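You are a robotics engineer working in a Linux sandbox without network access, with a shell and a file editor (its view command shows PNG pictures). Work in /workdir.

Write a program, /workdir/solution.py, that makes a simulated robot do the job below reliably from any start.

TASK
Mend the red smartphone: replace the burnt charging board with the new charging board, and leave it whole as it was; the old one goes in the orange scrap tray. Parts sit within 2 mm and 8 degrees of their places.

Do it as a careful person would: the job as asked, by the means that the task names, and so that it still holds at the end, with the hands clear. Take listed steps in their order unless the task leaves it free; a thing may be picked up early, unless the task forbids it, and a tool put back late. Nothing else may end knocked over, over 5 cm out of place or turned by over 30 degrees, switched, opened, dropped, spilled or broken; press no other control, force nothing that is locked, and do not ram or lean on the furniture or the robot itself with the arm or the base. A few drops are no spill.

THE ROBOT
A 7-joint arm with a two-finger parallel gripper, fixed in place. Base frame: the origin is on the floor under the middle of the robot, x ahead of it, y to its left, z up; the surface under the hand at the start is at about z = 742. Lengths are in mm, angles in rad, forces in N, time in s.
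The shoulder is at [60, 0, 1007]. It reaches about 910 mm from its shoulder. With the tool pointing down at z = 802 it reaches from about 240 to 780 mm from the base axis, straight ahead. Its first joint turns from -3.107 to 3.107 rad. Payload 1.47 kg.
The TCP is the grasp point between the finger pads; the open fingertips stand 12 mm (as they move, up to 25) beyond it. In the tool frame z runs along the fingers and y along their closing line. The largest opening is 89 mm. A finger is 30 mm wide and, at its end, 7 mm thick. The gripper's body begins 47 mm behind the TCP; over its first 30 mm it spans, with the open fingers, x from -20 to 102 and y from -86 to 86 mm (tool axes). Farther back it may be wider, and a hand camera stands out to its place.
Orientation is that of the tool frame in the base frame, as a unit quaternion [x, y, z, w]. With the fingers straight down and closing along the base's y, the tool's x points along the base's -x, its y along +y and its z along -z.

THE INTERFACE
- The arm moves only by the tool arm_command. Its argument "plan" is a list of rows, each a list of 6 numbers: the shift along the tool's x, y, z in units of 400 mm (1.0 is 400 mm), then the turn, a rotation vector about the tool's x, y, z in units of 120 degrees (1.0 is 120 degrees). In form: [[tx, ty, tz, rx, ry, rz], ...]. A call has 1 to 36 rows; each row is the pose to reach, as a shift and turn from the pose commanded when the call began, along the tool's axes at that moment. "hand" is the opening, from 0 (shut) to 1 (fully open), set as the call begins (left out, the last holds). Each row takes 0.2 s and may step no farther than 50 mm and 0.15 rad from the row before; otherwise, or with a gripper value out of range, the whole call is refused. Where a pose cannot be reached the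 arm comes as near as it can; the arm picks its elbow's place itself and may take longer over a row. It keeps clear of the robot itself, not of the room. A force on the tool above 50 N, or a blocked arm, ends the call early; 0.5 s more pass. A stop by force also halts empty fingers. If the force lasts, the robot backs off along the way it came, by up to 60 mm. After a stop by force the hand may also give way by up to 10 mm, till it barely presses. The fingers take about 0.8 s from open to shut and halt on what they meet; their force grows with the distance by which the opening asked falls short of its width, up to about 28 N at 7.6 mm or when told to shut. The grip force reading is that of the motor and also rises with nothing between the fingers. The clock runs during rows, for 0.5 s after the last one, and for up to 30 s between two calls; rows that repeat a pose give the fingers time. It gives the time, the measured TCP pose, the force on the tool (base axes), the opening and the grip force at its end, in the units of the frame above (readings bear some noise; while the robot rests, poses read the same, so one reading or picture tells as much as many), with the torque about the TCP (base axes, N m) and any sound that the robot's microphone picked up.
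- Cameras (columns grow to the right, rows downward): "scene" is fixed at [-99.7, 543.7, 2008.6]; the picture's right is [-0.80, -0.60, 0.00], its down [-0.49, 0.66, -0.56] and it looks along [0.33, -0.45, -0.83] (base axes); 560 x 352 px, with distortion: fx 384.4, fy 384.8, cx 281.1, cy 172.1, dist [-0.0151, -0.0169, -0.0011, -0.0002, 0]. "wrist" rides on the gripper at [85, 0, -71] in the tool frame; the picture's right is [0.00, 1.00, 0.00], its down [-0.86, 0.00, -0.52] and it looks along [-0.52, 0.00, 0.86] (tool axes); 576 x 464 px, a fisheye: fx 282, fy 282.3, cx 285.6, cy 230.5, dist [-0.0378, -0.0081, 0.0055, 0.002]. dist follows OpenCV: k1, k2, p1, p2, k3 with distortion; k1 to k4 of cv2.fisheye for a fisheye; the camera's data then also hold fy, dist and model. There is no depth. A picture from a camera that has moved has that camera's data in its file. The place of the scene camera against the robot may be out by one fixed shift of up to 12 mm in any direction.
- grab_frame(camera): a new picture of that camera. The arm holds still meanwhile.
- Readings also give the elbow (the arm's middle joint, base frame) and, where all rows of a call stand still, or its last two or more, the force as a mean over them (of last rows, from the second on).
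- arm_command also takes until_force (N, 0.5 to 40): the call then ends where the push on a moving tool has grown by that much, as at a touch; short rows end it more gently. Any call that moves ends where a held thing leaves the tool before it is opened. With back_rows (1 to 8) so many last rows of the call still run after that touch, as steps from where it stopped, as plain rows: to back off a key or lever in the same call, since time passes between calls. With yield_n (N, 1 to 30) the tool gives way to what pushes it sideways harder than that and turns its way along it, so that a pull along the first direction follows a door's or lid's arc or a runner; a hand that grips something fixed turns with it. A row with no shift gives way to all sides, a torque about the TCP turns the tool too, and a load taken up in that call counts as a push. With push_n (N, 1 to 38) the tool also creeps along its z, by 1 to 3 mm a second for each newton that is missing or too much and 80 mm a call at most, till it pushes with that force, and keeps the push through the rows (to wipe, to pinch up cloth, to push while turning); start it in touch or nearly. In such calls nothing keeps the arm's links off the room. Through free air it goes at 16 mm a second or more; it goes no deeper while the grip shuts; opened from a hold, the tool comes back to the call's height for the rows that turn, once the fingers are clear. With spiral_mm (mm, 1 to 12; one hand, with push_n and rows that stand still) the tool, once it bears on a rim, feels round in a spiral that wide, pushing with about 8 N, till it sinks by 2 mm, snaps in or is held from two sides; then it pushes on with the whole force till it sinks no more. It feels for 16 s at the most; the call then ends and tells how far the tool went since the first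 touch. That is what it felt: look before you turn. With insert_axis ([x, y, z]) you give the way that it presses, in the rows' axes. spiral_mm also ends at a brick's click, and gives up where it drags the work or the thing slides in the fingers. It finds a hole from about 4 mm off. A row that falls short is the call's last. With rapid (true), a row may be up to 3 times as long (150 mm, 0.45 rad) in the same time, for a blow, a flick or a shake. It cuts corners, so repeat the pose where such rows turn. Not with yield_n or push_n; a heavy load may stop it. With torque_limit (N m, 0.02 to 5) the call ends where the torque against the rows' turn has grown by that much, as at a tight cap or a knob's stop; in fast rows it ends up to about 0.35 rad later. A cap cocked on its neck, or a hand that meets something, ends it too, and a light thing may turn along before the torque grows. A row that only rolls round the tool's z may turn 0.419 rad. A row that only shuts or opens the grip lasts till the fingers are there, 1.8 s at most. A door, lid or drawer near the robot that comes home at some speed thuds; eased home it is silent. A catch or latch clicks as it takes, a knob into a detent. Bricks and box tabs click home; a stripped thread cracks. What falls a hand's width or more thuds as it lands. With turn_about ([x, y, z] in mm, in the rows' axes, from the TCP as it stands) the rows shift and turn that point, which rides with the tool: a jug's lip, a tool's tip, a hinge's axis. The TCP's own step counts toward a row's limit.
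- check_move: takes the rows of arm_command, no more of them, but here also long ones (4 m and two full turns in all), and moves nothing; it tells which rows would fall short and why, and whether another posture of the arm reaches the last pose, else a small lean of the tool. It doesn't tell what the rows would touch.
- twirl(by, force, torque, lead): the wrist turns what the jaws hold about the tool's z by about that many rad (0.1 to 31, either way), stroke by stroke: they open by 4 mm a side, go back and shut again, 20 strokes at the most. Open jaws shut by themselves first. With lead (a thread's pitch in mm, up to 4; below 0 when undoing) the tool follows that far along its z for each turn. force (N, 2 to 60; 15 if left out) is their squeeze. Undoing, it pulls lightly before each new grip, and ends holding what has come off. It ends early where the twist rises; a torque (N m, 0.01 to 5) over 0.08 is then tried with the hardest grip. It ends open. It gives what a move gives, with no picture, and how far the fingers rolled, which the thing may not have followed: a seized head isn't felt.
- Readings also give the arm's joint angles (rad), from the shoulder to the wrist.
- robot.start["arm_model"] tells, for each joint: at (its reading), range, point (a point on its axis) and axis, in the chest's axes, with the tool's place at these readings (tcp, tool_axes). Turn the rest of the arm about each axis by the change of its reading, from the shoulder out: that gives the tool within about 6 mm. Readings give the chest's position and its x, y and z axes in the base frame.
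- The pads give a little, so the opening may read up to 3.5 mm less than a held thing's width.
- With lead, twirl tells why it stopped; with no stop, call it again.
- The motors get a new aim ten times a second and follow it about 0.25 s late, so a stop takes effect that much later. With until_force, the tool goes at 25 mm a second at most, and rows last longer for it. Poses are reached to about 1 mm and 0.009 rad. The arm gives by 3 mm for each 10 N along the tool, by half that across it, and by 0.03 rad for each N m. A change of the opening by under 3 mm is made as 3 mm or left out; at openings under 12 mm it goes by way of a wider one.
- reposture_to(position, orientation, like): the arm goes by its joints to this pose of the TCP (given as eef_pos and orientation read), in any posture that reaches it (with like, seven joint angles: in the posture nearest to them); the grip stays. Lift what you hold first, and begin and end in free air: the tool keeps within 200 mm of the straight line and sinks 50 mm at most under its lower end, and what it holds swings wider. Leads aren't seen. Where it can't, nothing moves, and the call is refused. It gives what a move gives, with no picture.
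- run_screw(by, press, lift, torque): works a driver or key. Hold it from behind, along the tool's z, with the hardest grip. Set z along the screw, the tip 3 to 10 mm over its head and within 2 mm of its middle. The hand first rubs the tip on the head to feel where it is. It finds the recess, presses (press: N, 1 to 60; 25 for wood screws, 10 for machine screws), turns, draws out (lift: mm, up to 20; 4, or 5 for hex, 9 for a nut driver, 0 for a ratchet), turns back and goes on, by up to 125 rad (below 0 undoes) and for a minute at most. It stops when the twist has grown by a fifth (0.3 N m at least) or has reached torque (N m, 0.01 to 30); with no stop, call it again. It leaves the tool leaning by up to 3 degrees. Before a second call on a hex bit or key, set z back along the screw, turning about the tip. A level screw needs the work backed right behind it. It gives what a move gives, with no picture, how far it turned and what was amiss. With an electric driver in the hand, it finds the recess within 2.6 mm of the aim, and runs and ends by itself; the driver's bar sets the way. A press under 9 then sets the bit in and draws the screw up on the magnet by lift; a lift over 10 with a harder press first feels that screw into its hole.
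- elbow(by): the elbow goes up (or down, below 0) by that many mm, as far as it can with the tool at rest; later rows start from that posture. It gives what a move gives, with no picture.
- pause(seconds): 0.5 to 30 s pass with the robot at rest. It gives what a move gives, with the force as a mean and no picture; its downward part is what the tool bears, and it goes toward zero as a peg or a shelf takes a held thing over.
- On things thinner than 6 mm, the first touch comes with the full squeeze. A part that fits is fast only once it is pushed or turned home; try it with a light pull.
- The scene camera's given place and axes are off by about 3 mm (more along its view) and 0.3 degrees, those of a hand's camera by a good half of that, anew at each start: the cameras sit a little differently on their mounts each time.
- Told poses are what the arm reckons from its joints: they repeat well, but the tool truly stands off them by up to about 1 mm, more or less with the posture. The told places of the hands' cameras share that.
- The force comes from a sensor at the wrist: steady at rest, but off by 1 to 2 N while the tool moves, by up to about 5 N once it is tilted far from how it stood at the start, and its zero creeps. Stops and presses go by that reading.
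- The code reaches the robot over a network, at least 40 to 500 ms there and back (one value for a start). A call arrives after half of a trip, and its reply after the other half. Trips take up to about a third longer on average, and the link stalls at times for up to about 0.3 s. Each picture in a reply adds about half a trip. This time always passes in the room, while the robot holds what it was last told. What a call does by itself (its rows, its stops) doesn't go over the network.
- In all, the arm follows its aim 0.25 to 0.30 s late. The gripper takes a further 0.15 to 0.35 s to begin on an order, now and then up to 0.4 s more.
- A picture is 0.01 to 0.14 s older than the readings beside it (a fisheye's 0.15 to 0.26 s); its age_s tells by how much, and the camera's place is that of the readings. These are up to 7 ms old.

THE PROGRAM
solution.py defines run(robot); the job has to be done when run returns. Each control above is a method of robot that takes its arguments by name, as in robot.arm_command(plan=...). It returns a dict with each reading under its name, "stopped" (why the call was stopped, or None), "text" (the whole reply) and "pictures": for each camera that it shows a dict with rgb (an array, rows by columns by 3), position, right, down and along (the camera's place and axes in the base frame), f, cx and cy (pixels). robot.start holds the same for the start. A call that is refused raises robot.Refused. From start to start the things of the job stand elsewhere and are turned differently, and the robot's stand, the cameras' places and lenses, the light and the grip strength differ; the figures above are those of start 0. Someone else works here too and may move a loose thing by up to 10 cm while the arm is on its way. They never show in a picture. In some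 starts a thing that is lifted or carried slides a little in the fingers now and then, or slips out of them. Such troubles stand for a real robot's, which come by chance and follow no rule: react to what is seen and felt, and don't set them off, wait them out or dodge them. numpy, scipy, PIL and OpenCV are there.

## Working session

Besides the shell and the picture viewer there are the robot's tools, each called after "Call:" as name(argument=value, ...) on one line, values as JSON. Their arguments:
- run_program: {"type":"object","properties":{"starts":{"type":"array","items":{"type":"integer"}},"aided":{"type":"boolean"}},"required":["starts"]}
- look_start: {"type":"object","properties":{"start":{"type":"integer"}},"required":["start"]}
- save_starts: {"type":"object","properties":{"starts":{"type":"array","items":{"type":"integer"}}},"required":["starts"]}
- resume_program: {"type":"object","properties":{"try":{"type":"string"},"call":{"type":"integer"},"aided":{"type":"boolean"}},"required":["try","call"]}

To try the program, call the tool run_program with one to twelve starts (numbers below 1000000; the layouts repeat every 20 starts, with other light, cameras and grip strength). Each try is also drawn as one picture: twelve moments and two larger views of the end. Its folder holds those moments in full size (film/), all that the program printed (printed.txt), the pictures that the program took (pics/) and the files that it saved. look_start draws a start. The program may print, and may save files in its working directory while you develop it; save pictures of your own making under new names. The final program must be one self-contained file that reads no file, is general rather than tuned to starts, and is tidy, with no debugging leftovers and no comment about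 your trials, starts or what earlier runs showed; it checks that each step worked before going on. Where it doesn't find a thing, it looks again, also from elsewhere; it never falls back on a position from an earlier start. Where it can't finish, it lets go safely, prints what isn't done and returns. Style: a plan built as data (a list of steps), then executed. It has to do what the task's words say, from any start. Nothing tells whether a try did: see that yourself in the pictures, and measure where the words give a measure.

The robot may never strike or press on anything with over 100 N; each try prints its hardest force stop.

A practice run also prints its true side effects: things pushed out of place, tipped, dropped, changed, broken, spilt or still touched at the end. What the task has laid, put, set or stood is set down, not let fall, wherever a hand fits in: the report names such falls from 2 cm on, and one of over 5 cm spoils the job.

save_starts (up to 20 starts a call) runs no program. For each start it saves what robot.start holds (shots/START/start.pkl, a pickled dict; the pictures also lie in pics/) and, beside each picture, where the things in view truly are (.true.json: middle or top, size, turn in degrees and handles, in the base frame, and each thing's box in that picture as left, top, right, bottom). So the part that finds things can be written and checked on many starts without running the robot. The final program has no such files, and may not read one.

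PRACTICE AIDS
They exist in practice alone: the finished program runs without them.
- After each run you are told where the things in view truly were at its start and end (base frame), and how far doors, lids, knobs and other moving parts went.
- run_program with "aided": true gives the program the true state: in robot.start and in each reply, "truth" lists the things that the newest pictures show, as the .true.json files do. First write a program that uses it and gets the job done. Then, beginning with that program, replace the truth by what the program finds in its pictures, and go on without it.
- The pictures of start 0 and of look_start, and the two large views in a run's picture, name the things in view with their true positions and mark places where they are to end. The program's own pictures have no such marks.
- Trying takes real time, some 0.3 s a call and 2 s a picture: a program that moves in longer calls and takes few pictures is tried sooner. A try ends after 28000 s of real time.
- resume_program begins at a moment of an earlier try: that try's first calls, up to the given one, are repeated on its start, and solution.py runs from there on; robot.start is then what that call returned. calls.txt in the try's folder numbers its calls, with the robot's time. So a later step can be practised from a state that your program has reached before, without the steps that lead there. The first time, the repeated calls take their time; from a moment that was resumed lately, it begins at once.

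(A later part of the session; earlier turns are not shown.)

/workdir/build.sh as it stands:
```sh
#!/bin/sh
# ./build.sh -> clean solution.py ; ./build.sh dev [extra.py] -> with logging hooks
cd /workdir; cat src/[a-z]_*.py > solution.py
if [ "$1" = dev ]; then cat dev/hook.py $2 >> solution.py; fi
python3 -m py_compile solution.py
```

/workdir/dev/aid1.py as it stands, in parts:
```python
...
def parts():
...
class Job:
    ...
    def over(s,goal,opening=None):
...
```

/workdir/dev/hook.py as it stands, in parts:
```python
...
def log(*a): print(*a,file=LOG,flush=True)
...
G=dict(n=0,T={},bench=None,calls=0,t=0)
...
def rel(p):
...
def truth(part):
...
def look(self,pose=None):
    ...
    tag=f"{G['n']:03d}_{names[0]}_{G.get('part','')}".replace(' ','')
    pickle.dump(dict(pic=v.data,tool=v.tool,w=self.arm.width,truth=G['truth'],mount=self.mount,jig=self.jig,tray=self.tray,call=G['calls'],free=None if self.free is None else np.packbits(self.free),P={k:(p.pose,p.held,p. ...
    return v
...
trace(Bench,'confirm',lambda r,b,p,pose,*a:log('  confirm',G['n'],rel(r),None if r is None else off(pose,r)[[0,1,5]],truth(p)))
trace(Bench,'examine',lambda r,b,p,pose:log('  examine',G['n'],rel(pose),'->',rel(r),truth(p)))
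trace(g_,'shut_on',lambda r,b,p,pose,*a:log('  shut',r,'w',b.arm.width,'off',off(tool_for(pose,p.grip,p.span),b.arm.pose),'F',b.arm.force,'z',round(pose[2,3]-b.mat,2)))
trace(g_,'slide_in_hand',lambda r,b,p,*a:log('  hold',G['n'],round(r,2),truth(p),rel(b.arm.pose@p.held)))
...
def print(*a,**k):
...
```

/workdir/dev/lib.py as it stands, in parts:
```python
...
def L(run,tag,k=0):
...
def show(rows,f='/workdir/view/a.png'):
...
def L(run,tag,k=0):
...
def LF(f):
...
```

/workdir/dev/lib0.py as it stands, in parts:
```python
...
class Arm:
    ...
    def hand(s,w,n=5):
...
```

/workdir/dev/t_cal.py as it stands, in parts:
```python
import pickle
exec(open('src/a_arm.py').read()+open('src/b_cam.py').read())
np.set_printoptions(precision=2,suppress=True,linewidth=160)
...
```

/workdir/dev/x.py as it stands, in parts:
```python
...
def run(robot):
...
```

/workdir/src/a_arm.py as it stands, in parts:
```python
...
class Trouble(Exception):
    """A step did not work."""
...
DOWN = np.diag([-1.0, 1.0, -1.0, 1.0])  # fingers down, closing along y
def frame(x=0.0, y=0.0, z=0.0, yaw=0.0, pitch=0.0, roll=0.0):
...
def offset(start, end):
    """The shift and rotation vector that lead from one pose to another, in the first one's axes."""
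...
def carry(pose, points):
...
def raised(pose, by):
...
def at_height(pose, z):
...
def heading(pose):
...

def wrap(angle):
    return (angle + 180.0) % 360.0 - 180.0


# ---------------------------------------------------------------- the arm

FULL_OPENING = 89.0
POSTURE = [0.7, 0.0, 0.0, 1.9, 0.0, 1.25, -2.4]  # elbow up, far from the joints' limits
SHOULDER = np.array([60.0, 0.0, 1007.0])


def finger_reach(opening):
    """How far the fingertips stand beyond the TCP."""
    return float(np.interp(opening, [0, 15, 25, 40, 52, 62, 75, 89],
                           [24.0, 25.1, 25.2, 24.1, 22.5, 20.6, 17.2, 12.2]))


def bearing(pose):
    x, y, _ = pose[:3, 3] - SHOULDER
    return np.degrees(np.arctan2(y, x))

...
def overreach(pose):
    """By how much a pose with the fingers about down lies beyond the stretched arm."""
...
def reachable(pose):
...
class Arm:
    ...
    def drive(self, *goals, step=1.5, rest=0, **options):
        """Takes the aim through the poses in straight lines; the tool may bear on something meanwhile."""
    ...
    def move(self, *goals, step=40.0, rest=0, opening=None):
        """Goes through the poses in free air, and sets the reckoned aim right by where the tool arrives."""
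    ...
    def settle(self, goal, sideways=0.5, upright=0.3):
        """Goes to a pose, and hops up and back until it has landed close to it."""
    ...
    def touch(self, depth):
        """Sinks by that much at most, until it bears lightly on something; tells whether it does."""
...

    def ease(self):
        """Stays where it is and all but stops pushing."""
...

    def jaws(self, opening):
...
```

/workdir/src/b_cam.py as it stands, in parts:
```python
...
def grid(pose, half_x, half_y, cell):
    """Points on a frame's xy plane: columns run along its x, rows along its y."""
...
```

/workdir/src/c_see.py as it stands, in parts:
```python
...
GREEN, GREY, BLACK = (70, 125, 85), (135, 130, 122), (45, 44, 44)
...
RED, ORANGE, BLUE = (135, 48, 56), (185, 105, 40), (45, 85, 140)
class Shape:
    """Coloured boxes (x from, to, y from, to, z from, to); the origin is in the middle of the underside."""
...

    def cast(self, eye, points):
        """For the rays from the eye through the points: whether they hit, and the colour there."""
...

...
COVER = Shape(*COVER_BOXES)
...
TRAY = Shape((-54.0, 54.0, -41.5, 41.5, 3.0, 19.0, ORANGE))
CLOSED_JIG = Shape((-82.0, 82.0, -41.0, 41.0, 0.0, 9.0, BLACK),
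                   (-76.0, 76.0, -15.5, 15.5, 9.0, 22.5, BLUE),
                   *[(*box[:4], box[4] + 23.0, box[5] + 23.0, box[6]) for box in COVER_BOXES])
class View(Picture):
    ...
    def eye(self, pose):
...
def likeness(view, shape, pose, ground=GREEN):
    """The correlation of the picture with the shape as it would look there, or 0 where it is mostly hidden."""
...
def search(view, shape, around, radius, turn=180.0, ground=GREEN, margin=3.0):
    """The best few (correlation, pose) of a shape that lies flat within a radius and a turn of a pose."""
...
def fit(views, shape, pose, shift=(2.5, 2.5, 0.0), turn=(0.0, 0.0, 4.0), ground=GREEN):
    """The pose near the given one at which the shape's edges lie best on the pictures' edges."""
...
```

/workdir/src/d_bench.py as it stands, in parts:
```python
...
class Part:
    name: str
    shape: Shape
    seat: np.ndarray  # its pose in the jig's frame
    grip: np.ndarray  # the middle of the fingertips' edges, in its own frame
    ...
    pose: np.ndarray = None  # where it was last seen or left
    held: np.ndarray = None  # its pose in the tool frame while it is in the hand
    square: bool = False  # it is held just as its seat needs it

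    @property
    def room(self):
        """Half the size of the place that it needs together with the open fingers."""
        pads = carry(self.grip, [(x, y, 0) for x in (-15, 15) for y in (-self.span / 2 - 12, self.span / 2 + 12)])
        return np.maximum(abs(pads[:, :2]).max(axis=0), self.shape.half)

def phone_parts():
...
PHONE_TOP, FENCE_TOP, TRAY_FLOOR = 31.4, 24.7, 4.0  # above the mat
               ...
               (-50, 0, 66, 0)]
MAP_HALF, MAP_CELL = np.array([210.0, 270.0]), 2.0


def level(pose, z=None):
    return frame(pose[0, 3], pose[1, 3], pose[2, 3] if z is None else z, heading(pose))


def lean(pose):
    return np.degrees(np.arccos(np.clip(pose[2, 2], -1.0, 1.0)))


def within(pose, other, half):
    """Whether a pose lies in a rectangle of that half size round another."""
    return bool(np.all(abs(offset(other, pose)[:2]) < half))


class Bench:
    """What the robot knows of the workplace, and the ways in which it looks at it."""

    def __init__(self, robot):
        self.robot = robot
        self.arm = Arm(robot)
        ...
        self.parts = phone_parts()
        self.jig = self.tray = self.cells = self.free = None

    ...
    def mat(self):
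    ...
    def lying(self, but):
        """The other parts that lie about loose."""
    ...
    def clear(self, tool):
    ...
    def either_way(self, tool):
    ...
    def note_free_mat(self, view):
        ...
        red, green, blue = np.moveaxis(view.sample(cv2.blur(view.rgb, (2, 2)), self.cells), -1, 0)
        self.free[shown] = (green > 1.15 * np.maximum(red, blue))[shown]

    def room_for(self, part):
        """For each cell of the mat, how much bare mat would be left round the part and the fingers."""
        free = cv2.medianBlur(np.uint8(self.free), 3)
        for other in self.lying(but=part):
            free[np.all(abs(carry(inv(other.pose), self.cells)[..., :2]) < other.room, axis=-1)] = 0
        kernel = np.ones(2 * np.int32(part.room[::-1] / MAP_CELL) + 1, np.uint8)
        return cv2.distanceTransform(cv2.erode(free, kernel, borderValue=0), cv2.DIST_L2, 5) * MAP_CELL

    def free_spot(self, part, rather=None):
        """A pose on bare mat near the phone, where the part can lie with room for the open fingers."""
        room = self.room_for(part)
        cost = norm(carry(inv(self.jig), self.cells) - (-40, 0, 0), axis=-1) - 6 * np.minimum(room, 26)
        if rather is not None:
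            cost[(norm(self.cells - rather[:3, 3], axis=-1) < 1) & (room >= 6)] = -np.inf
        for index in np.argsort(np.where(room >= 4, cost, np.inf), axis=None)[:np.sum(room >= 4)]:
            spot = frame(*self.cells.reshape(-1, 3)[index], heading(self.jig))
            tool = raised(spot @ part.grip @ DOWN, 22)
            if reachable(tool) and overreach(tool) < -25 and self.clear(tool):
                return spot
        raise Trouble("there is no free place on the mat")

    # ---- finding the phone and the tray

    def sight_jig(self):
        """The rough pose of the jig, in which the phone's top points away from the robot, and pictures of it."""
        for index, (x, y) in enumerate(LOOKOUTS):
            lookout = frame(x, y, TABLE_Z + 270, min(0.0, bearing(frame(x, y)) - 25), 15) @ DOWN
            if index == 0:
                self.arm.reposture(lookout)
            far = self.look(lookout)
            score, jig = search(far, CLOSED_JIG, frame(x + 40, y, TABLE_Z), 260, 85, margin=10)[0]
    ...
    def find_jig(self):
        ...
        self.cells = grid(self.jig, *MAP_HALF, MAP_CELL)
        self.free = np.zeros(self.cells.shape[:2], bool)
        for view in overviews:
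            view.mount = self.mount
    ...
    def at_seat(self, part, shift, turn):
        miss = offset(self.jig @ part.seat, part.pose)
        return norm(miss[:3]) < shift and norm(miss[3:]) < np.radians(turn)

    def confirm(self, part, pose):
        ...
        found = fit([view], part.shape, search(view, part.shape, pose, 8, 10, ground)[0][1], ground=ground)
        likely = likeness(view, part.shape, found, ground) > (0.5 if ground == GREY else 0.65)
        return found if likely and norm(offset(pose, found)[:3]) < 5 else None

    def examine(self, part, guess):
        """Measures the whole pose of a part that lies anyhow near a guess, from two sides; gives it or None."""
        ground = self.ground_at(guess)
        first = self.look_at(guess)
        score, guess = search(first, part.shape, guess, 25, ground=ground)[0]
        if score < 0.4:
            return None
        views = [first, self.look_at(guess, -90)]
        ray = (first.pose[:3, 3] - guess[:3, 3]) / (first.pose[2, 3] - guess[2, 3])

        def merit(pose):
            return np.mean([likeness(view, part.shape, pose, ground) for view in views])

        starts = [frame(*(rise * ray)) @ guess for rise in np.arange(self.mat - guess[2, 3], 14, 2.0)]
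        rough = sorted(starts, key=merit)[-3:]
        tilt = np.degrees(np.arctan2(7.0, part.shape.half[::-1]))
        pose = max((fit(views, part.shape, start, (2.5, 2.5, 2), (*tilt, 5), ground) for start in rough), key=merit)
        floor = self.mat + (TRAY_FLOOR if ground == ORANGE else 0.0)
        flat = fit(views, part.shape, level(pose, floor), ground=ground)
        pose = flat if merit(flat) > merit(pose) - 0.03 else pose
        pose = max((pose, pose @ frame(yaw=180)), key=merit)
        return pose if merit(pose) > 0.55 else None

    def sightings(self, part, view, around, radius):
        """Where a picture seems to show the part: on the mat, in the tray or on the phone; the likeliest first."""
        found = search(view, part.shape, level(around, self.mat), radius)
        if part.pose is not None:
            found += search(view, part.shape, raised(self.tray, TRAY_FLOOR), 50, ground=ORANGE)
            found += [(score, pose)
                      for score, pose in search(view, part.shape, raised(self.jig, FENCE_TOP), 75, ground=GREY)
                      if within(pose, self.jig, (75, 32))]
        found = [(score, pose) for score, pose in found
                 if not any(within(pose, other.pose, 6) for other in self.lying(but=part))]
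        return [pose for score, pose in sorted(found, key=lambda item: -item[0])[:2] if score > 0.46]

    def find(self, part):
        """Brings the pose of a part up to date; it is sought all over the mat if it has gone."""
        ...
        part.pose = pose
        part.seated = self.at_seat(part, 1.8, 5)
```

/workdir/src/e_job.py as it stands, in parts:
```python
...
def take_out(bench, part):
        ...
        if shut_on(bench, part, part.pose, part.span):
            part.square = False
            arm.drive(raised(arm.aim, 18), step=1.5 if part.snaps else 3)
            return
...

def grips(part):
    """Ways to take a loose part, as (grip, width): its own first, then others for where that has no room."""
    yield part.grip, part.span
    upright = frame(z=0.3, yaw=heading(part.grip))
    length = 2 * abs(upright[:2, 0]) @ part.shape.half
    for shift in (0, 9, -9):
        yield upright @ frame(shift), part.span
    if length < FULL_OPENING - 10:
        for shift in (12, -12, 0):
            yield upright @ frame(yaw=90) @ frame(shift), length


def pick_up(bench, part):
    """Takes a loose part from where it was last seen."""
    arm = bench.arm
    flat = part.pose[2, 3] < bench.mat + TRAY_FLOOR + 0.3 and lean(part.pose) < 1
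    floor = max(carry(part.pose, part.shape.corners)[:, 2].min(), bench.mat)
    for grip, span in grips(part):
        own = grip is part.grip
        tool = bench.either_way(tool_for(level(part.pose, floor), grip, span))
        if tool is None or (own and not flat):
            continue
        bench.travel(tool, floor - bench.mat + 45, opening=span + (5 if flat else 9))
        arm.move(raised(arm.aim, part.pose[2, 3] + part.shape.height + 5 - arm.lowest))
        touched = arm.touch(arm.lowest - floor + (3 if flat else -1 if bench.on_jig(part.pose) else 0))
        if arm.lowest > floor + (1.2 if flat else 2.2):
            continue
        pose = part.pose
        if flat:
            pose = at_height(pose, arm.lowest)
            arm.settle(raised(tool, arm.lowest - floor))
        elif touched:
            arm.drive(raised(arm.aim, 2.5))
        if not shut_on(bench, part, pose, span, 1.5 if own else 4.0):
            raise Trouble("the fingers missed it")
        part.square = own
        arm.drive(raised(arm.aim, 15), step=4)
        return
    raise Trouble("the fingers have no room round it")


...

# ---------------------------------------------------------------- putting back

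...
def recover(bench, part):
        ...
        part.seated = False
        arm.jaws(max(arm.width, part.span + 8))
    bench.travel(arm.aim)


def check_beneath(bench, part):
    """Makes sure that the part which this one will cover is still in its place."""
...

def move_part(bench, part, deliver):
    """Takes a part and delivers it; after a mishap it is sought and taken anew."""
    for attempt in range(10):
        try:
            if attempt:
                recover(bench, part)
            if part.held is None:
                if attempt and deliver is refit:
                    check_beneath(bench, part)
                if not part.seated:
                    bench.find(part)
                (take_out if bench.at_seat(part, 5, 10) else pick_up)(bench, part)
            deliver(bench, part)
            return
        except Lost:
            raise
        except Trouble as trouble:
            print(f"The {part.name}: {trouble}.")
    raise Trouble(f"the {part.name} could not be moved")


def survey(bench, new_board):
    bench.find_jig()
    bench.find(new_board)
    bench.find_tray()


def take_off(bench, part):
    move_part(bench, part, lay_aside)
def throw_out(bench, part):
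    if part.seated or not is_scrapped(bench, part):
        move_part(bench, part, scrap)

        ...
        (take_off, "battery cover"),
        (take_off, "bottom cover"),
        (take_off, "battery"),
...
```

```bash
cd /workdir && python3 - <<'E'
import re
def sub(f,a,b):
    s=open(f).read(); assert s.count(a)==1,(f,a,s.count(a)); open(f,'w').write(s.replace(a,b))
def between(f,a,b,new):
    s=open(f).read(); i=s.index(a); j=s.index(b,i); open(f,'w').write(s[:i]+new+s[j:])
A,C,D,E='src/a_arm.py','src/c_see.py','src/d_bench.py','src/e_job.py'
sub(C,'''    def cast(self, eye, points):''','''    def back(self):
        """How it looks upside down: a plain block of the size and colour of its first box."""
        x, y, _ = (self.high[0] - self.low[0]) / 2
        return Shape((-x, x, -y, y, 0.0, self.height, self.colours[0]))

    def cast(self, eye, points):''')
sub(D,'''    shape: Shape
''','''    face: Shape  # how it looks the right way up
''')
sub(D,'''    square: bool = False  # it is held just as its seat needs it
''','''    square: bool = False  # it is held just as its seat needs it
    overturned: bool = False

    @property
    def shape(self):
        return self.face.back() if self.overturned else self.face
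''')
between(D,'def within(','class Bench','''def inside(points, pose, half):
    """Which points lie over a rectangle of that half size round a pose."""
    return np.all(abs(carry(inv(level(pose)), points)[..., :2]) < half, axis=-1)


def within(pose, other, half):
    return bool(inside(pose[:3, 3], other, half))


''')
sub(D,'self.jig = self.tray = self.cells = self.free = None','''self.jig = self.tray = None
        self.cells = self.free = self.bare = None  # points on the mat; which are free now, and which ever were''')
between(D,'''        self.free[shown] = (green''','    # ---- finding the phone','''        self.free[shown] = (green > 1.15 * np.maximum(red, blue))[shown]
        self.bare |= self.free

    def room_for(self, part, yaw):
        """For each cell of the mat, how much bare mat would be left round the part, so turned, and the fingers."""
        hidden = part.held is None and inside(self.cells, part.pose, part.shape.half + 12)
        free = cv2.medianBlur(np.uint8(self.free | (self.bare & hidden)), 3)
        for other in self.lying(but=part):
            free[inside(self.cells, other.pose, other.room)] = 0
        reach = norm(part.room)
        kernel = inside(grid(np.eye(4), reach, reach, MAP_CELL), frame(yaw=yaw - heading(self.jig)), part.room)
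        return cv2.distanceTransform(cv2.erode(free, np.uint8(kernel), borderValue=0), cv2.DIST_L2, 5) * MAP_CELL

    def has_room(self, part, spot):
        cell = norm(self.cells - spot[:3, 3], axis=-1).argmin()
        return self.room_for(part, heading(spot)).flat[cell] >= 3

    def free_spot(self, part, turns, near, ample, suits):
        """A suitable pose on bare mat: little turned, near a place, and with room to spare up to what is ample."""
        yaws = heading(self.jig) + np.array(turns, float)
        cells = self.cells[::2, ::2]
        room = np.array([self.room_for(part, yaw)[::2, ::2] for yaw in yaws])
        cost = norm(cells - near[:3, 3], axis=-1) - 6 * np.minimum(room, ample) + 0.6 * np.abs(turns)[:, None, None]
        for index in np.argsort(np.where(room >= 4, cost, np.inf), axis=None)[:np.sum(room >= 4)]:
            turn, row, column = np.unravel_index(index, cost.shape)
            spot = frame(*cells[row, column], yaws[turn])
            tool = raised(spot @ part.grip @ DOWN, 22)
            if overreach(tool) < -25 and self.either_way(tool) is not None and suits(spot):
                return spot
        raise Trouble("there is no free place on the mat")

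''')
sub(D,'''        self.free = np.zeros(self.cells.shape[:2], bool)
''','''        self.free, self.bare = np.zeros((2, *self.cells.shape[:2]), bool)
''')
sub(D,'''        likely = likeness(view, part.shape, found, ground) > (0.5 if ground == GREY else 0.65)
''','''        face, back = (likeness(view, shape, found, ground) for shape in (part.face, part.face.back()))
        likely = max(face, back) > (0.5 if ground == GREY else 0.65) and (back > face + BACK_DOUBT) == part.overturned
''')
between(D,'    def examine(','    def find(self','''    def examine(self, part, guess):
        """Measures the whole pose of a part that lies anyhow near a guess, from two sides; gives it or None."""
        ground, shapes = self.ground_at(guess), (part.face, part.face.back())
        first = self.look_at(guess)
        guesses = [search(first, shape, guess, 25, ground=ground)[0] for shape in shapes]
        score, guess = max(guesses, key=lambda item: item[0])
        if score < 0.4:
            return None
        views = [first, self.look_at(guess, -90)]
        floor = self.mat + (TRAY_FLOOR if ground == ORANGE else 0.0)
        (face, upright), (back, overturned) = (measure(views, shape, guess, ground, floor)
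                                               for shape, (_, guess) in zip(shapes, guesses))
        if face < 0.55 and back < 0.7:
            return None
        part.overturned = back > max(face + BACK_DOUBT, 0.7)
        return overturned if part.overturned else upright

    def sightings(self, part, view, around, radius):
        """Where a picture seems to show the part: on the mat, in the tray or on the phone; the likeliest first."""
        places = [(level(around, self.mat), radius, GREEN)]
        looks = [(part.face, 0.0)]
        if part.pose is not None:
            places += [(raised(self.tray, TRAY_FLOOR), 50, ORANGE), (raised(self.jig, FENCE_TOP), 75, GREY)]
            looks += [(part.face.back(), 0.15)]
        found = [(score - doubt, pose) for place, reach, ground in places for shape, doubt in looks
                 for score, pose in search(view, shape, place, reach, ground=ground)
                 if ground != GREY or within(pose, self.jig, (75, 32))]
        taken, poses = [other.pose for other in self.lying(but=part)], []
        for score, pose in sorted(found, key=lambda item: -item[0]):
            if score > 0.46 and not any(within(pose, other, 6) for other in taken + poses):
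                poses.append(pose)
        return poses[:3]

''')
sub(D,'part.seated = self.at_seat(part, 1.8, 5)','part.seated = self.at_seat(part, 3.0 if part.snaps else 1.8, 5)')
sub(D,'''        return norm(miss[:3]) < shift and norm(miss[3:]) < np.radians(turn)''','''        return norm(miss[:3]) < shift and norm(miss[3:]) < np.radians(turn) and not part.overturned''')
sub(D,'MAP_HALF, MAP_CELL = np.array([210.0, 270.0]), 2.0\n','''MAP_HALF, MAP_CELL = np.array([210.0, 270.0]), 2.0
BACK_DOUBT = 0.03  # by so much a part has to look more like its back than its face to count as overturned
''')
sub(D,'''def level(pose, z=None):
    return frame(pose[0, 3], pose[1, 3], pose[2, 3] if z is None else z, heading(pose))


def lean(pose):
    return np.degrees(np.arccos(np.clip(pose[2, 2], -1.0, 1.0)))


def inside(points, pose, half):
    """Which points lie over a rectangle of that half size round a pose."""
    return np.all(abs(carry(inv(level(pose)), points)[..., :2]) < half, axis=-1)


def within(pose, other, half):
    return bool(inside(pose[:3, 3], other, half))


''','')
sub(A,'''def wrap(angle):
    return (angle + 180.0) % 360.0 - 180.0
''','''def wrap(angle):
    return (angle + 180.0) % 360.0 - 180.0


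def level(pose, z=None):
    return frame(pose[0, 3], pose[1, 3], pose[2, 3] if z is None else z, heading(pose))


def lean(pose):
    return np.degrees(np.arccos(np.clip(pose[2, 2], -1.0, 1.0)))


def inside(points, pose, half):
    """Which points lie over a rectangle of that half size round a pose."""
    return np.all(abs(carry(inv(level(pose)), points)[..., :2]) < half, axis=-1)


def within(pose, other, half):
    return bool(inside(pose[:3, 3], other, half))
''')
open(C,'a').write('''

def measure(views, shape, guess, ground, floor):
    """The (likeness, pose) of a shape that lies flat on a floor or leans above it, in line with a guess."""
    def merit(pose):
        return np.mean([likeness(view, shape, pose, ground) for view in views])

    ray = (views[0].pose[:3, 3] - guess[:3, 3]) / (views[0].pose[2, 3] - guess[2, 3])
    starts = [frame(*(rise * ray)) @ guess for rise in np.arange(floor - guess[2, 3], 14, 2.0)]
    tilt = np.degrees(np.arctan2(7.0, shape.half[::-1]))
    pose = max((fit(views, shape, start, (2.5, 2.5, 2), (*tilt, 5), ground) for start in sorted(starts, key=merit)[-3:]),
               key=merit)
    flat = fit(views, shape, level(pose, floor), ground=ground)
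    pose = flat if merit(flat) > merit(pose) - 0.03 else pose
    pose = max((pose, pose @ frame(yaw=180)), key=merit)
    return merit(pose), pose
''')

between(E,'def grips(part):','# ---------------------------------------------------------------- putting back','''def grips(part):
    """Ways to take a loose part, as (grip, width): its own first, then others for where that has no room."""
    yield part.grip, part.span
    low, high = part.shape.low[0], part.shape.high[0]
    upright = frame(*(low + high)[:2] / 2, 0.3, heading(part.grip))
    length = abs(upright[:2, 0]) @ (high - low)[:2]
    for shift in (0, 9, -9):
        yield upright @ frame(shift), part.span
    if length < FULL_OPENING - 10:
        for shift in (12, -12, 0):
            yield upright @ frame(yaw=90) @ frame(shift), length


def draw_clear(bench, part):
    """Slides a part out into the open under the tips of the shut fingers; tells whether it came along."""
    arm, start = bench.arm, part.pose
    goal = bench.tray
    if not bench.in_tray(start):
        goal = bench.free_spot(part, [heading(start) - heading(bench.jig)], start, 8,
                               lambda spot: not within(spot, start, 10))
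    x, y, _ = goal[:3, 3] - start[:3, 3]
    top = start @ frame(z=part.shape.height)
    for turn in (0, 45, -45, 90):
        # Only the trailing end of the fingertips bears on the part, so that they keep off what it lies against.
        tips = frame(*top[:3, 3], np.degrees(np.arctan2(y, x)) + turn) @ frame(11)
        tool = bench.either_way(tool_for(tips, np.eye(4), 0))
        if tool is None:
            continue
        bench.travel(tool, opening=0)
        if arm.touch(arm.lowest - top[2, 3] + 5) and arm.lowest < top[2, 3] + 4:
            arm.slide(frame(x, y) @ arm.aim)
            bench.travel(arm.aim, opening=part.span + 8)
            part.pose = level(frame(x, y) @ start, bench.mat)
            bench.find(part)
            return not within(part.pose, start, 4)
    return False


def lies_flat(bench, part):
    return part.pose[2, 3] < bench.mat + TRAY_FLOOR + 0.3 and lean(part.pose) < 1


def try_grips(bench, part):
    """Feels down beside a loose part in one way after another, and lifts it; tells whether one had room."""
    arm, flat = bench.arm, lies_flat(bench, part)
    floor = max(carry(part.pose, part.shape.corners)[:, 2].min(), bench.mat)
    for grip, span in grips(part):
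        own = grip is part.grip
        tool = bench.either_way(tool_for(level(part.pose, floor), grip, span))
        if tool is None or (own and not flat):
            continue
        bench.travel(tool, floor - bench.mat + 45, opening=span + (5 if flat else 9))
        arm.lower(arm.lowest - part.pose[2, 3] - part.shape.height - 5)
        touched = arm.touch(arm.lowest - floor + (3 if flat else -1 if bench.on_jig(part.pose) else 0))
        if arm.lowest > floor + (1.2 if flat else 2.2):
            continue
        pose = part.pose
        if flat:
            pose = at_height(pose, arm.lowest)
            arm.settle(raised(tool, arm.lowest - floor))
        elif touched:
            arm.drive(raised(arm.aim, 2.5))
        if not shut_on(bench, part, pose, span, 1.5 if own else 4.0):
            raise Trouble("the fingers missed it")
        part.square = own
        arm.drive(raised(arm.aim, 15), step=4)
        return True
    return False


def pick_up(bench, part):
    """Takes a loose part from where it was last seen; one that leans or is hemmed in is drawn clear first."""
    on_phone = within(part.pose, bench.jig, COVER.half) and part.pose[2, 3] > bench.mat + 18
    if not (on_phone or lies_flat(bench, part)) and draw_clear(bench, part):
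        raise Trouble("it leaned on something and was drawn clear")
    if not try_grips(bench, part):
        draw_clear(bench, part)
        raise Trouble("the fingers had no room round it")


# ---------------------------------------------------------------- setting down

def set_down(bench, part, pose, leeway):
    """Lowers the held part until it bears and lets go; gives False if it bears too high."""
    arm = bench.arm
    tool = pose @ inv(part.held)
    arm.move(at_height(tool, arm.aim[2, 3]))
    arm.lower(arm.aim[2, 3] - tool[2, 3] - 8)
    arm.touch(arm.aim[2, 3] - tool[2, 3] + 6)
    if arm.pose[2, 3] > tool[2, 3] + leeway:
        return False
    arm.ease()
    let_go(bench, part)
    return True


def resting_pose(bench, part, place):
    """The pose at which the held part meets a place, with the lean that it has in the hand."""
    now = bench.arm.aim @ part.held
    pose = frame(yaw=heading(place) - heading(now)) @ now
    pose[:3, 3] = place[:3, 3] + (0, 0, pose[2, 3] - carry(pose, part.shape.corners)[:, 2].min())
    return pose


def lay_aside(bench, part, suits=lambda spot: True):
    """Sets the held part down on a bare spot of the mat."""
    def in_reach(spot):
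        tool = resting_pose(bench, part, spot) @ inv(part.held)
        return reachable(tool) and bench.clear(tool) and suits(spot)

    for attempt in range(6):
        spot = bench.free_spot(part, range(-180, 180, 30), bench.jig @ frame(-40), 20, in_reach)
        pose = resting_pose(bench, part, spot)
        bench.travel(pose @ inv(part.held))
        bench.look()
        if bench.has_room(part, spot):
            if set_down(bench, part, pose, 3.0 + attempt):
                part.pose = level(part.pose, bench.mat)
                bench.find(part)
                return
            bench.free[norm(bench.cells - spot[:3, 3], axis=-1) < 25] = False
    raise Trouble("it can't be set down")


def scrap(bench, part):
    """Sets the held part down in the tray; if it can be, in the middle and with the fingers along the tray."""
    arm = bench.arm
    bench.find_tray()
    tools = (bench.either_way(bench.tray @ frame(shift, 0, 28, 90 + turn) @ DOWN)
             for turn in (0, 20, -20, 45, -45, 70, -70, 90) for shift in (0, -8, 8))
    tool = next((tool for tool in tools if tool is not None), None)
    if tool is None:
        raise Trouble("the tray is out of reach")
    turn = heading(tool) - heading(arm.aim)
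    pose = resting_pose(bench, part, frame(*tool[:2, 3], bench.mat + TRAY_FLOOR, heading(arm.aim @ part.held) + turn))
    bench.travel(pose @ inv(part.held))
    if not set_down(bench, part, pose, 8.0):
        raise Trouble("the way into the tray is blocked")
    part.pose = level(part.pose, bench.mat + TRAY_FLOOR)
    if not is_scrapped(bench, part):
        raise Trouble("it is not in the tray")


def is_scrapped(bench, part):
    """Looks whether the part lies down in the tray."""
    bench.find_tray()
    bench.find(part)
    corners = carry(part.pose, part.shape.corners)
    return inside(corners, bench.tray, TRAY.half).all() and part.pose[2, 3] < bench.mat + TRAY_FLOOR + 7


# ---------------------------------------------------------------- turning over

def swing(part, pose):
    """For a part at a pose: a frame that points the way it will tip, and the hand's poses to take and to stand it."""
    way = max((level(pose @ part.grip, pose[2, 3]) @ frame(yaw=turn) for turn in (0, 180)),
              key=lambda way: abs(wrap(heading(way) - bearing(way))))
    way[:3, 3] = pose[:3, 3]
    length = 2 * abs(part.grip[:2, 0]) @ part.shape.half
    # A corner of the pads takes the part so near its edge that the other edge will reach down to the mat.
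    corner = way @ frame(length / 2 - np.clip(length - 15, 2.5, 8))
    take = tool_for(corner, frame(pitch=60) @ frame(-15), part.span)
    stand = tool_for(way, frame(yaw=180, pitch=-32) @ frame(15), part.span)
    return way, take, stand


def can_swing(bench, part, pose):
    """Whether the leaning hand has room there, between the part and the robot."""
    way, take, stand = swing(part, pose)
    under_hand = grid(way @ frame(65), 80, 80, 10)
    return (abs(wrap(heading(way) - bearing(way))) > 135 and norm((pose[:3, 3] - SHOULDER)[:2]) > 530
            and all(reachable(tool) and bench.clear(tool) for tool in (take, stand))
            and not inside(under_hand, bench.jig, CLOSED_JIG.half).any()
            and not inside(under_hand, bench.tray, TRAY.half + 5).any())


def turn_over(bench, part):
    """Lays the held part in the open, takes it with the hand leaning far back, stands it on edge and tips it over."""
    arm = bench.arm
    lay_aside(bench, part, lambda spot: can_swing(bench, part, spot))
    way, take, stand = swing(part, part.pose)
    bench.travel(way @ DOWN, opening=part.span + 8)
    bench.travel(take)
    arm.lower(arm.lowest - bench.mat - 10)
    if not arm.touch(14) or arm.lowest > bench.mat + 1.5:
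        raise Trouble("the leaning hand has no room")
    arm.settle(raised(take, arm.lowest - bench.mat + 0.2))
    if not shut_on(bench, part, part.pose, part.span):
        raise Trouble("the fingers missed it")
    bench.travel(way @ DOWN)
    bench.travel(way @ frame(yaw=180) @ DOWN)
    bench.travel(stand)
    arm.touch(arm.lowest - bench.mat + 3)
    arm.ease()
    let_go(bench, part)
    part.pose = part.pose @ frame(z=part.shape.height / 2)
    behind = tool_for(level(at_height(stand, bench.mat)), frame(z=9), 0)
    behind[:2, 3] = (frame(*part.pose[:3, 3], heading(way)) @ frame(-28))[:2, 3]
    bench.travel(behind, opening=0)
    arm.lower(arm.aim[2, 3] - behind[2, 3])
    arm.drive(behind @ frame(22), step=3, until_force=5)
    raise Trouble("it lay upside down and was tipped over")


''')
sub(A,'''    def ease(self):''','''    def lower(self, depth):
        """Sinks briskly by that much, unless it bumps into something."""
        if depth > 0:
            self.drive(raised(self.aim, -depth), step=4, until_force=5)

    def slide(self, goal):
        """Goes across to a pose, bearing lightly all the way on what is under it."""
        self.drive(goal, step=max(2.0, norm(offset(self.aim, goal)[:3]) / 30), rest=2, push_n=3)
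        self.aim = self.pose

    def ease(self):''')
between(E,'def move_part(','def survey(','''def move_part(bench, part, deliver):
    """Takes a part and delivers it; after a mishap it is sought and taken anew."""
    for attempt in range(14):
        try:
            if attempt:
                recover(bench, part)
            if part.held is None:
                if attempt and deliver is refit:
                    check_beneath(bench, part)
                if not part.seated:
                    if deliver is not scrap:
                        bench.find(part)
                    elif is_scrapped(bench, part):
                        return
                (take_out if bench.at_seat(part, 5, 10) else pick_up)(bench, part)
            (turn_over if part.overturned and deliver is not scrap else deliver)(bench, part)
            return
        except Lost:
            raise
        except Trouble as trouble:
            print(f"The {part.name}: {trouble}.")
    raise Trouble(f"the {part.name} could not be moved")


''')
sub(E,'''    if part.seated or not is_scrapped(bench, part):
        move_part(bench, part, scrap)''','''    move_part(bench, part, scrap)''')
sub(E,'''        arm.jaws(max(arm.width, part.span + 8))
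    bench.travel(arm.aim)
''','''        arm.jaws(max(arm.width, part.span + 8))
    bench.travel(arm.aim)
    if lean(arm.aim @ DOWN) > 15:
        bench.travel(level(arm.aim) @ DOWN)
''')
s=open('dev/hook.py').read()
s=s.replace("P={k:(p.pose,p.held,p.seated,p.square)","bare=None if self.bare is None else np.packbits(self.bare),P={k:(p.pose,p.held,p.seated,p.square,p.overturned)")
s=s.replace("rel(r),truth(p)))\ntrace(g_,'shut_on'","rel(r),'OVER' if p.overturned else '',truth(p)))\ntrace(g_,'measure',lambda r,*a:G.setdefault('m',[]).append(round(r[0],2)))\ntrace(g_,'draw_clear',lambda r,*a:log('  dragged',r))\ntrace(g_,'shut_on'")
s=s.replace("log('  examine',G['n'],","log('  examine',G['n'],G.pop('m',''),")
open('dev/hook.py','w').write(s)
E
./build.sh dev; sed -n '/^def turn_over/,/^# ---/p' src/e_job.py | tail -14
```

```text
    bench.travel(stand)
    arm.touch(arm.lowest - bench.mat + 3)
    arm.ease()
    let_go(bench, part)
    part.pose = part.pose @ frame(z=part.shape.height / 2)
    behind = tool_for(level(at_height(stand, bench.mat)), frame(z=9), 0)
    behind[:2, 3] = (frame(*part.pose[:3, 3], heading(way)) @ frame(-28))[:2, 3]
    bench.travel(behind, opening=0)
    arm.lower(arm.aim[2, 3] - behind[2, 3])
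    arm.drive(behind @ frame(22), step=3, until_force=5)
    raise Trouble("it lay upside down and was tipped over")


# ---------------------------------------------------------------- putting back
```

```bash
cd /workdir && python3 - <<'E'
f='src/e_job.py'; s=open(f).read()
i=s.index("    part.pose = part.pose @ frame(z=part.shape.height / 2)"); j=s.index("    bench.travel(behind, opening=0)")
s=s[:i]+"    behind = tool_for(frame(*part.pose[:2, 3], bench.mat + 9, heading(stand)), frame(28), 0)\n"+s[j:]
open(f,'w').write(s)
E
cat > dev/t_back.py <<'E'
exec(open('lib.py').read())
import collections
from multiprocessing import Pool
P=phone_parts()
def one(f):
    d=LF(f); nm=[k for k in P if k.replace(' ','')==f.split('_')[-1][:-4]]
    if not nm or d['jig'] is None: return
    out=[]
    for k in nm:
        pose=d['P'][k][0]
        if pose is None: continue
        v=d['p']; g=GREY if within(pose,d['jig'],CLOSED_JIG.half) else ORANGE if within(pose,d['tray'],TRAY.half) else GREEN
        if norm((inv(v.tool)@pose)[:2,3])>25: continue
        s=P[k].face; fo=fit([v],s,search(v,s,pose,8,10,g)[0][1],ground=g)
        out.append((k,{GREY:'seat',GREEN:'mat',ORANGE:'tray'}[g],likeness(v,s,fo,g),likeness(v,s.back(),fo,g),likeness(v,s,fo@frame(yaw=180),g),f))
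    return out
R=collections.defaultdict(list)
for o in Pool(4).map(one,sorted(glob.glob('/workdir/runs/02[67]*/*confirm*.pkl'))):
    for k,g,a,b,c,f in o or []:
        if a>0.5: R[k,g].append((a,a-b,a-c))
for k,v in sorted(R.items()): v=np.array(v); print(k,len(v),'face',v[:,0].min().round(2),np.median(v[:,0]).round(2),'| -back',np.percentile(v[:,1],[0,10,50]),'| -180',np.percentile(v[:,2],[0,50]))
E
cd dev && nproc && time python3 t_back.py
```

```text
2
('battery', 'mat') 30 face 0.7 0.88 | -back [0.22 0.34 0.38] | -180 [0.39 0.51]
('battery', 'seat') 13 face 0.67 0.71 | -back [0.41 0.41 0.44] | -180 [0.61 0.64]
('battery cover', 'mat') 28 face 0.89 0.92 | -back [0.02 0.03 0.03] | -180 [0.04 0.05]
('battery cover', 'seat') 13 face 0.74 0.76 | -back [0.05 0.05 0.05] | -180 [0.07 0.09]
('bottom cover', 'mat') 30 face 0.89 0.92 | -back [0.04 0.05 0.06] | -180 [0.04 0.04]
('bottom cover', 'seat') 15 face 0.81 0.85 | -back [-0.05 -0.02  0.02] | -180 [0.15 0.17]
('burnt board', 'tray') 15 face 0.66 0.87 | -back [-0.08 -0.    0.12] | -180 [-0.    0.15]
('new board', 'mat') 21 face 0.71 0.86 | -back [0.48 0.51 0.58] | -180 [0.67 0.73]
('new board', 'seat') 14 face 0.83 0.85 | -back [0.44 0.45 0.48] | -180 [0.65 0.67]
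('speaker', 'mat') 31 face 0.93 0.96 | -back [0.42 0.45 0.46] | -180 [0.27 0.33]
('speaker', 'seat') 17 face 0.67 0.79 | -back [0.8  0.8  0.85] | -180 [0.43 0.47]
real	0m21.025s
user	0m39.406s
sys	0m1.499s
```

```bash
cd /workdir && cat > dev/t_spot.py <<'E'
exec(open('lib.py').read())
from multiprocessing import Pool
class FB(Bench):
    def __init__(s): s.parts=phone_parts()
class FA: pass
def one(run):
    fs=sorted(glob.glob(run+'/*.pkl')); d=LF([f for f in fs if 'find_tray' in f][0]); d2=LF([f for f in fs if int(f.split('/')[-1][:3])>int(d['f'][:3])][0]) if len(fs)>int(d['f'][:3]) else d
    b=FB(); b.jig=d['jig']; b.tray=d2['tray']; b.cells=grid(b.jig,*MAP_HALF,MAP_CELL); n=b.cells.shape[:2]
    b.free=np.unpackbits(d['free'])[:n[0]*n[1]].reshape(n).astype(bool); b.bare=b.free.copy(); b.arm=FA()
    b.note_free_mat(d['p'])
    if b.tray is None: b.tray=b.jig@frame(-138,57,0,-80)
    for k,v in d['P'].items(): b.parts[k].pose,_,b.parts[k].seated=v[:3]
    out=run[-11:]+' '
    def spot(p,suits):
        tool=raised(tool_for(b.jig,p.grip,p.span),40); b.arm.aim=tool; p.held=inv(tool)@raised(b.jig,40)
        def ok(s):
            t=resting_pose(b,p,s)@inv(p.held); return reachable(t) and b.clear(t) and suits(s)
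        t0=time.time()
        try: s=b.free_spot(p,range(-180,180,30),b.jig@frame(-40),20,ok)
        except Trouble: s=None
        p.held=None
        return s,(' NONE' if s is None else ' (%d,%d,%d)'%(*(inv(b.jig)@s)[:2,3],round(heading(s))))+('' if time.time()-t0<2 else '%ds'%(time.time()-t0))
    for k in ['battery cover','bottom cover','battery','speaker']:
        p=b.parts[k]; s,t=spot(p,lambda s:True); out+=t
        if s is not None: p.pose,p.seated=s,False
    out+=' | flip'
    for k in ['new board','speaker','bottom cover','battery']:
        p=b.parts[k]; p.overturned=True; out+=spot(p,lambda s:can_swing(b,p,s))[1]; p.overturned=False
    return out
for o in Pool(4).map(one,sorted(glob.glob('/workdir/runs/02[67]*')+glob.glob('/workdir/runs/025_start14'))): print(o)
E
cd dev && time python3 t_spot.py
```

```text
025_start14  (-137,50,90) (58,-97,0) (-109,170,0) (-33,82,0) | flip (106,-122,0) (-38,186,0) (106,-122,0) (-97,178,30)
/026_start1  (-142,10,-90) (-42,78,-90) (-134,130,0) (61,-78,0) | flip (-38,190,30) (-38,186,0) (-42,190,30)2s (-122,146,30)
026_start16  (-146,-110,-90) (58,-97,0) (-114,153,0) (-42,82,0) | flip (-34,-85,60) (-14,-93,-30) (57,-122,0) (109,-122,0)
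026_start19  (-86,-106,0) (1,74,-90) (97,-94,0) (6,-74,0) | flip (-162,206,30)7s (-154,210,-60)10s (-162,206,30)6s (98,-122,0)
/026_start7  (-142,18,-90) (-146,-102,0) (-138,138,0) (-46,82,0) | flip NONE2s (-182,198,0)4s NONE4s (-146,142,30)
027_start20  (-133,102,0) (-41,-98,0) (78,-98,0) (-37,82,0) | flip (-81,201,30) (-37,186,0) (-81,201,30)3s (74,-122,0)
027_start22  (-142,10,-90) (-42,78,90) (-134,130,0) (81,-82,0) | flip (-42,190,30) (-34,186,0) (-42,190,30) (-122,138,30)
027_start24  (-142,29,90) (-85,-98,0) (-153,-90,0) (-41,81,0) | flip (-129,149,30) (-165,133,0)2s (-137,154,30) (-145,154,30)
027_start25  (-142,30,-90) (-42,78,-90) (73,-98,0) (-18,-74,0) | flip (-110,150,30) (-162,134,0) (-110,154,30) (85,-122,0)
027_start26  (-129,-94,60) (58,-98,0) NONE (-41,77,0) | flip (-21,-122,0) (-21,-90,-30) (58,-122,0) NONE
027_start28  (-141,30,-90) (58,-97,0) (-113,150,0) (-38,82,0) | flip (106,-122,0) (-174,122,0)2s (86,-122,0) (-122,158,30)
027_start29  (-122,-102,1) (-118,-2,1) (-110,98,1) (-22,-78,1) | flip (-26,122,1) (-174,61,1)2s (-114,6,1) (-118,110,31)
027_start30  (-142,30,-90) (-17,-93,0) (-113,150,0) (-33,82,0) | flip (117,-122,0) (-42,186,0) (117,-122,0) (-121,158,30)
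027_start31  (-142,30,-90) (-42,78,90) (73,-98,0) (-98,134,0) | flip (-38,189,30) (-34,186,0) (-42,190,30)2s (89,-122,0)
027_start32  (-142,30,90) (58,-98,0) (-162,138,0) (-46,82,0) | flip (94,-126,0) (-93,125,-60) (86,-122,0) (-165,137,-90)
027_start33  (-138,61,90) (-42,77,-90) (-106,181,0) (18,-74,0) | flip (-26,133,0) (-30,173,-60) (-26,121,0) (-94,189,30)
027_start35  (-142,30,-90) (-18,-94,0) (-162,138,0) (-46,82,0) | flip NONE2s (-94,126,-60)2s NONE2s (-162,130,-90)
real	0m34.314s
user	1m6.101s
sys	0m0.673s
```

```bash
cd /workdir/dev && cat > t_map.py <<'E'
exec(open('lib.py').read())
ims=[]
for run,tag in [('027_start26','014'),('026_start7','014'),('027_start35','013'),('027_start24','013')]:
    d=L(run,tag); cells=grid(d['jig'],*MAP_HALF,MAP_CELL); n=cells.shape[:2]
    fr=np.unpackbits(d['free'])[:n[0]*n[1]].reshape(n)
    r=np.array([[overreach(frame(*c)@frame(z=22)@DOWN) for c in row[::4]] for row in cells[::4]]); r=cv2.resize(r,n[::-1])
    im=np.dstack([fr*120+(r>-25)*60+(r>0)*60,fr*200,fr*120]).astype(np.uint8); ims.append(cv2.resize(im,None,fx=1.6,fy=1.6,interpolation=0))
show([ims])
E
python3 t_map.py
```

```text
(no output)
```

View /workdir/view/a.png

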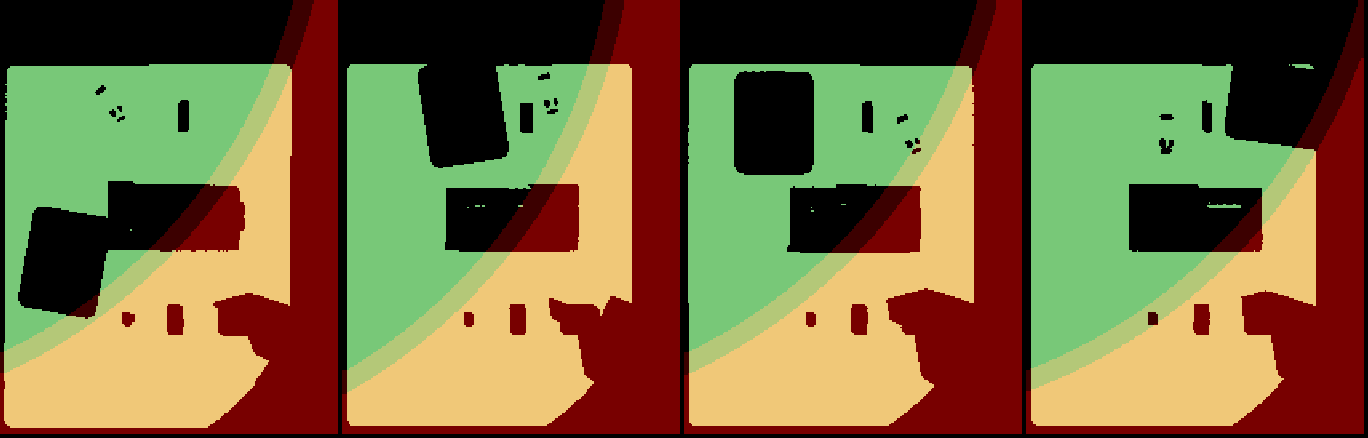

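```bash
cd /workdir && cat > dev/ed.py <<'E'
def sub(f,a,b):
    s=open(f).read(); assert s.count(a)==1,(f,a,s.count(a)); open(f,'w').write(s.replace(a,b))
def between(f,a,b,new):
    s=open(f).read(); i=s.index(a); j=s.index(b,i); open(f,'w').write(s[:i]+new+s[j:])
A,B,C,D,E='src/a_arm.py','src/b_cam.py','src/c_see.py','src/d_bench.py','src/e_job.py'
E
python3 - <<'E'
exec(open('dev/ed.py').read())
sub(D,'''    held: np.ndarray = None''','''    spot: np.ndarray = None  # a place on the mat that is kept for it
    held: np.ndarray = None''')
sub(D,'''        for other in self.lying(but=part):
            free[inside(self.cells, other.pose, other.room)] = 0
''','''        for other in self.parts.values():
            place = other.spot if other.seated else other.pose
            if other is not part and place is not None:
                free[inside(self.cells, place, other.room)] = 0
''')
sub(D,'''    def free_spot(self, part, turns, near, ample, suits):
        """A suitable pose on bare mat: little turned, near a place, and with room to spare up to what is ample."""
''','''    def free_spot(self, part, suits=lambda spot: True, near=None, turns=range(-180, 180, 30), ample=16):
        """A suitable pose on bare mat: near a place, little turned, and with room to spare up to what is ample."""
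        near = self.jig @ frame(-40) if near is None else near
''')
sub(D,'overreach(tool) < -25 and','overreach(tool) < -22 and')
sub(D,'''        face, back = (likeness(view, shape, found, ground) for shape in (part.face, part.face.back()))
        likely = max(face, back) > (0.5 if ground == GREY else 0.65) and (back > face + BACK_DOUBT) == part.overturned
''','''        face, back = (likeness(view, shape, found, ground) for shape in (part.face, part.face.back()))
        likely = (back if part.overturned else face) > (0.5 if ground == GREY else 0.65)
        likely &= ground != GREEN or (back > face) == part.overturned
''')
sub(D,"back > max(face + BACK_DOUBT, 0.7)","back > max(face, 0.7)")
sub(D,"BACK_DOUBT = 0.03  # by so much a part has to look more like its back than its face to count as overturned\n","")
sub(E,'''        goal = bench.free_spot(part, [heading(start) - heading(bench.jig)], start, 8,
                               lambda spot: not within(spot, start, 10))''','''        goal = bench.free_spot(part, lambda spot: not within(spot, start, 10), near=start,
                               turns=[heading(start) - heading(bench.jig)], ample=8)''')
sub(E,"bench.free_spot(part, range(-180, 180, 30), bench.jig @ frame(-40), 20, in_reach)","bench.free_spot(part, in_reach)")
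sub(E,"            part.square = False\n            arm.drive(raised(arm.aim, 18)","            part.square, part.spot = False, None\n            arm.drive(raised(arm.aim, 18)")
sub(E,'''def take_off(bench, part):''','''def keep_room_for(bench, part):
    part.spot = bench.free_spot(part)


def take_off(bench, part):''')
sub(E,'''        (take_off, "bottom cover"),''','''        (keep_room_for, "battery"),
        (take_off, "bottom cover"),''')
sub(E,"grid(way @ frame(65), 80, 80, 10)","grid(way @ frame(62), 70, 80, 10)")
sub(E,"bearing(way))) > 135","bearing(way))) > 125")
sub(E,'''    way, take, stand = swing(part, part.pose)
    bench.travel(way @ DOWN, op''','''    if not part.overturned:
        raise Trouble("it lies the right way up after all")
    way, take, stand = swing(part, part.pose)
    bench.travel(way @ DOWN, op''')
s=open('dev/t_spot.py').read()
s=s.replace("b.free_spot(p,range(-180,180,30),b.jig@frame(-40),20,ok)","b.free_spot(p,ok)").replace("        p=b.parts[k]; s,t=spot(p,lambda s:True); out+=t\n","        if k=='bottom cover': keep_room_for(b,b.parts['battery'])\n        p=b.parts[k]; s,t=spot(p,lambda s:True); out+=t\n").replace("['new board','speaker','bottom cover','battery']","['new board','speaker']")
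open('dev/t_spot.py','w').write(s)
E
cd dev && python3 t_spot.py
```

```text
multiprocessing.pool.RemoteTraceback: 
"""
Traceback (most recent call last):
  File "/workdir/dev/t_spot.py", line 24, in one
    if k=='bottom cover': keep_room_for(b,b.parts['battery'])
                          ~~~~~~~~~~~~~^^^^^^^^^^^^^^^^^^^^^^
  File "<string>", line 1272, in keep_room_for
  File "<string>", line 749, in free_spot
  File "<string>", line 730, in room_for
  File "<string>", line 82, in inside
  File "<string>", line 73, in level
TypeError: 'NoneType' object is not subscriptable
"""

The above exception was the direct cause of the following exception:

Traceback (most recent call last):
  File "/workdir/dev/t_spot.py", line 31, in <module>
    for o in Pool(4).map(one,sorted(glob.glob('/workdir/runs/02[67]*')+glob.glob('/workdir/runs/025_start14'))): print(o)
             ~~~~~~~~~~~^^^^^^^^^^^^^^^^^^^^^^^^^^^^^^^^^^^^^^^^^^^^^^^^^^^^^^^^^^^^^^^^^^^^^^^^^^^^^^^^^^^^^^^
TypeError: 'NoneType' object is not subscriptable
```

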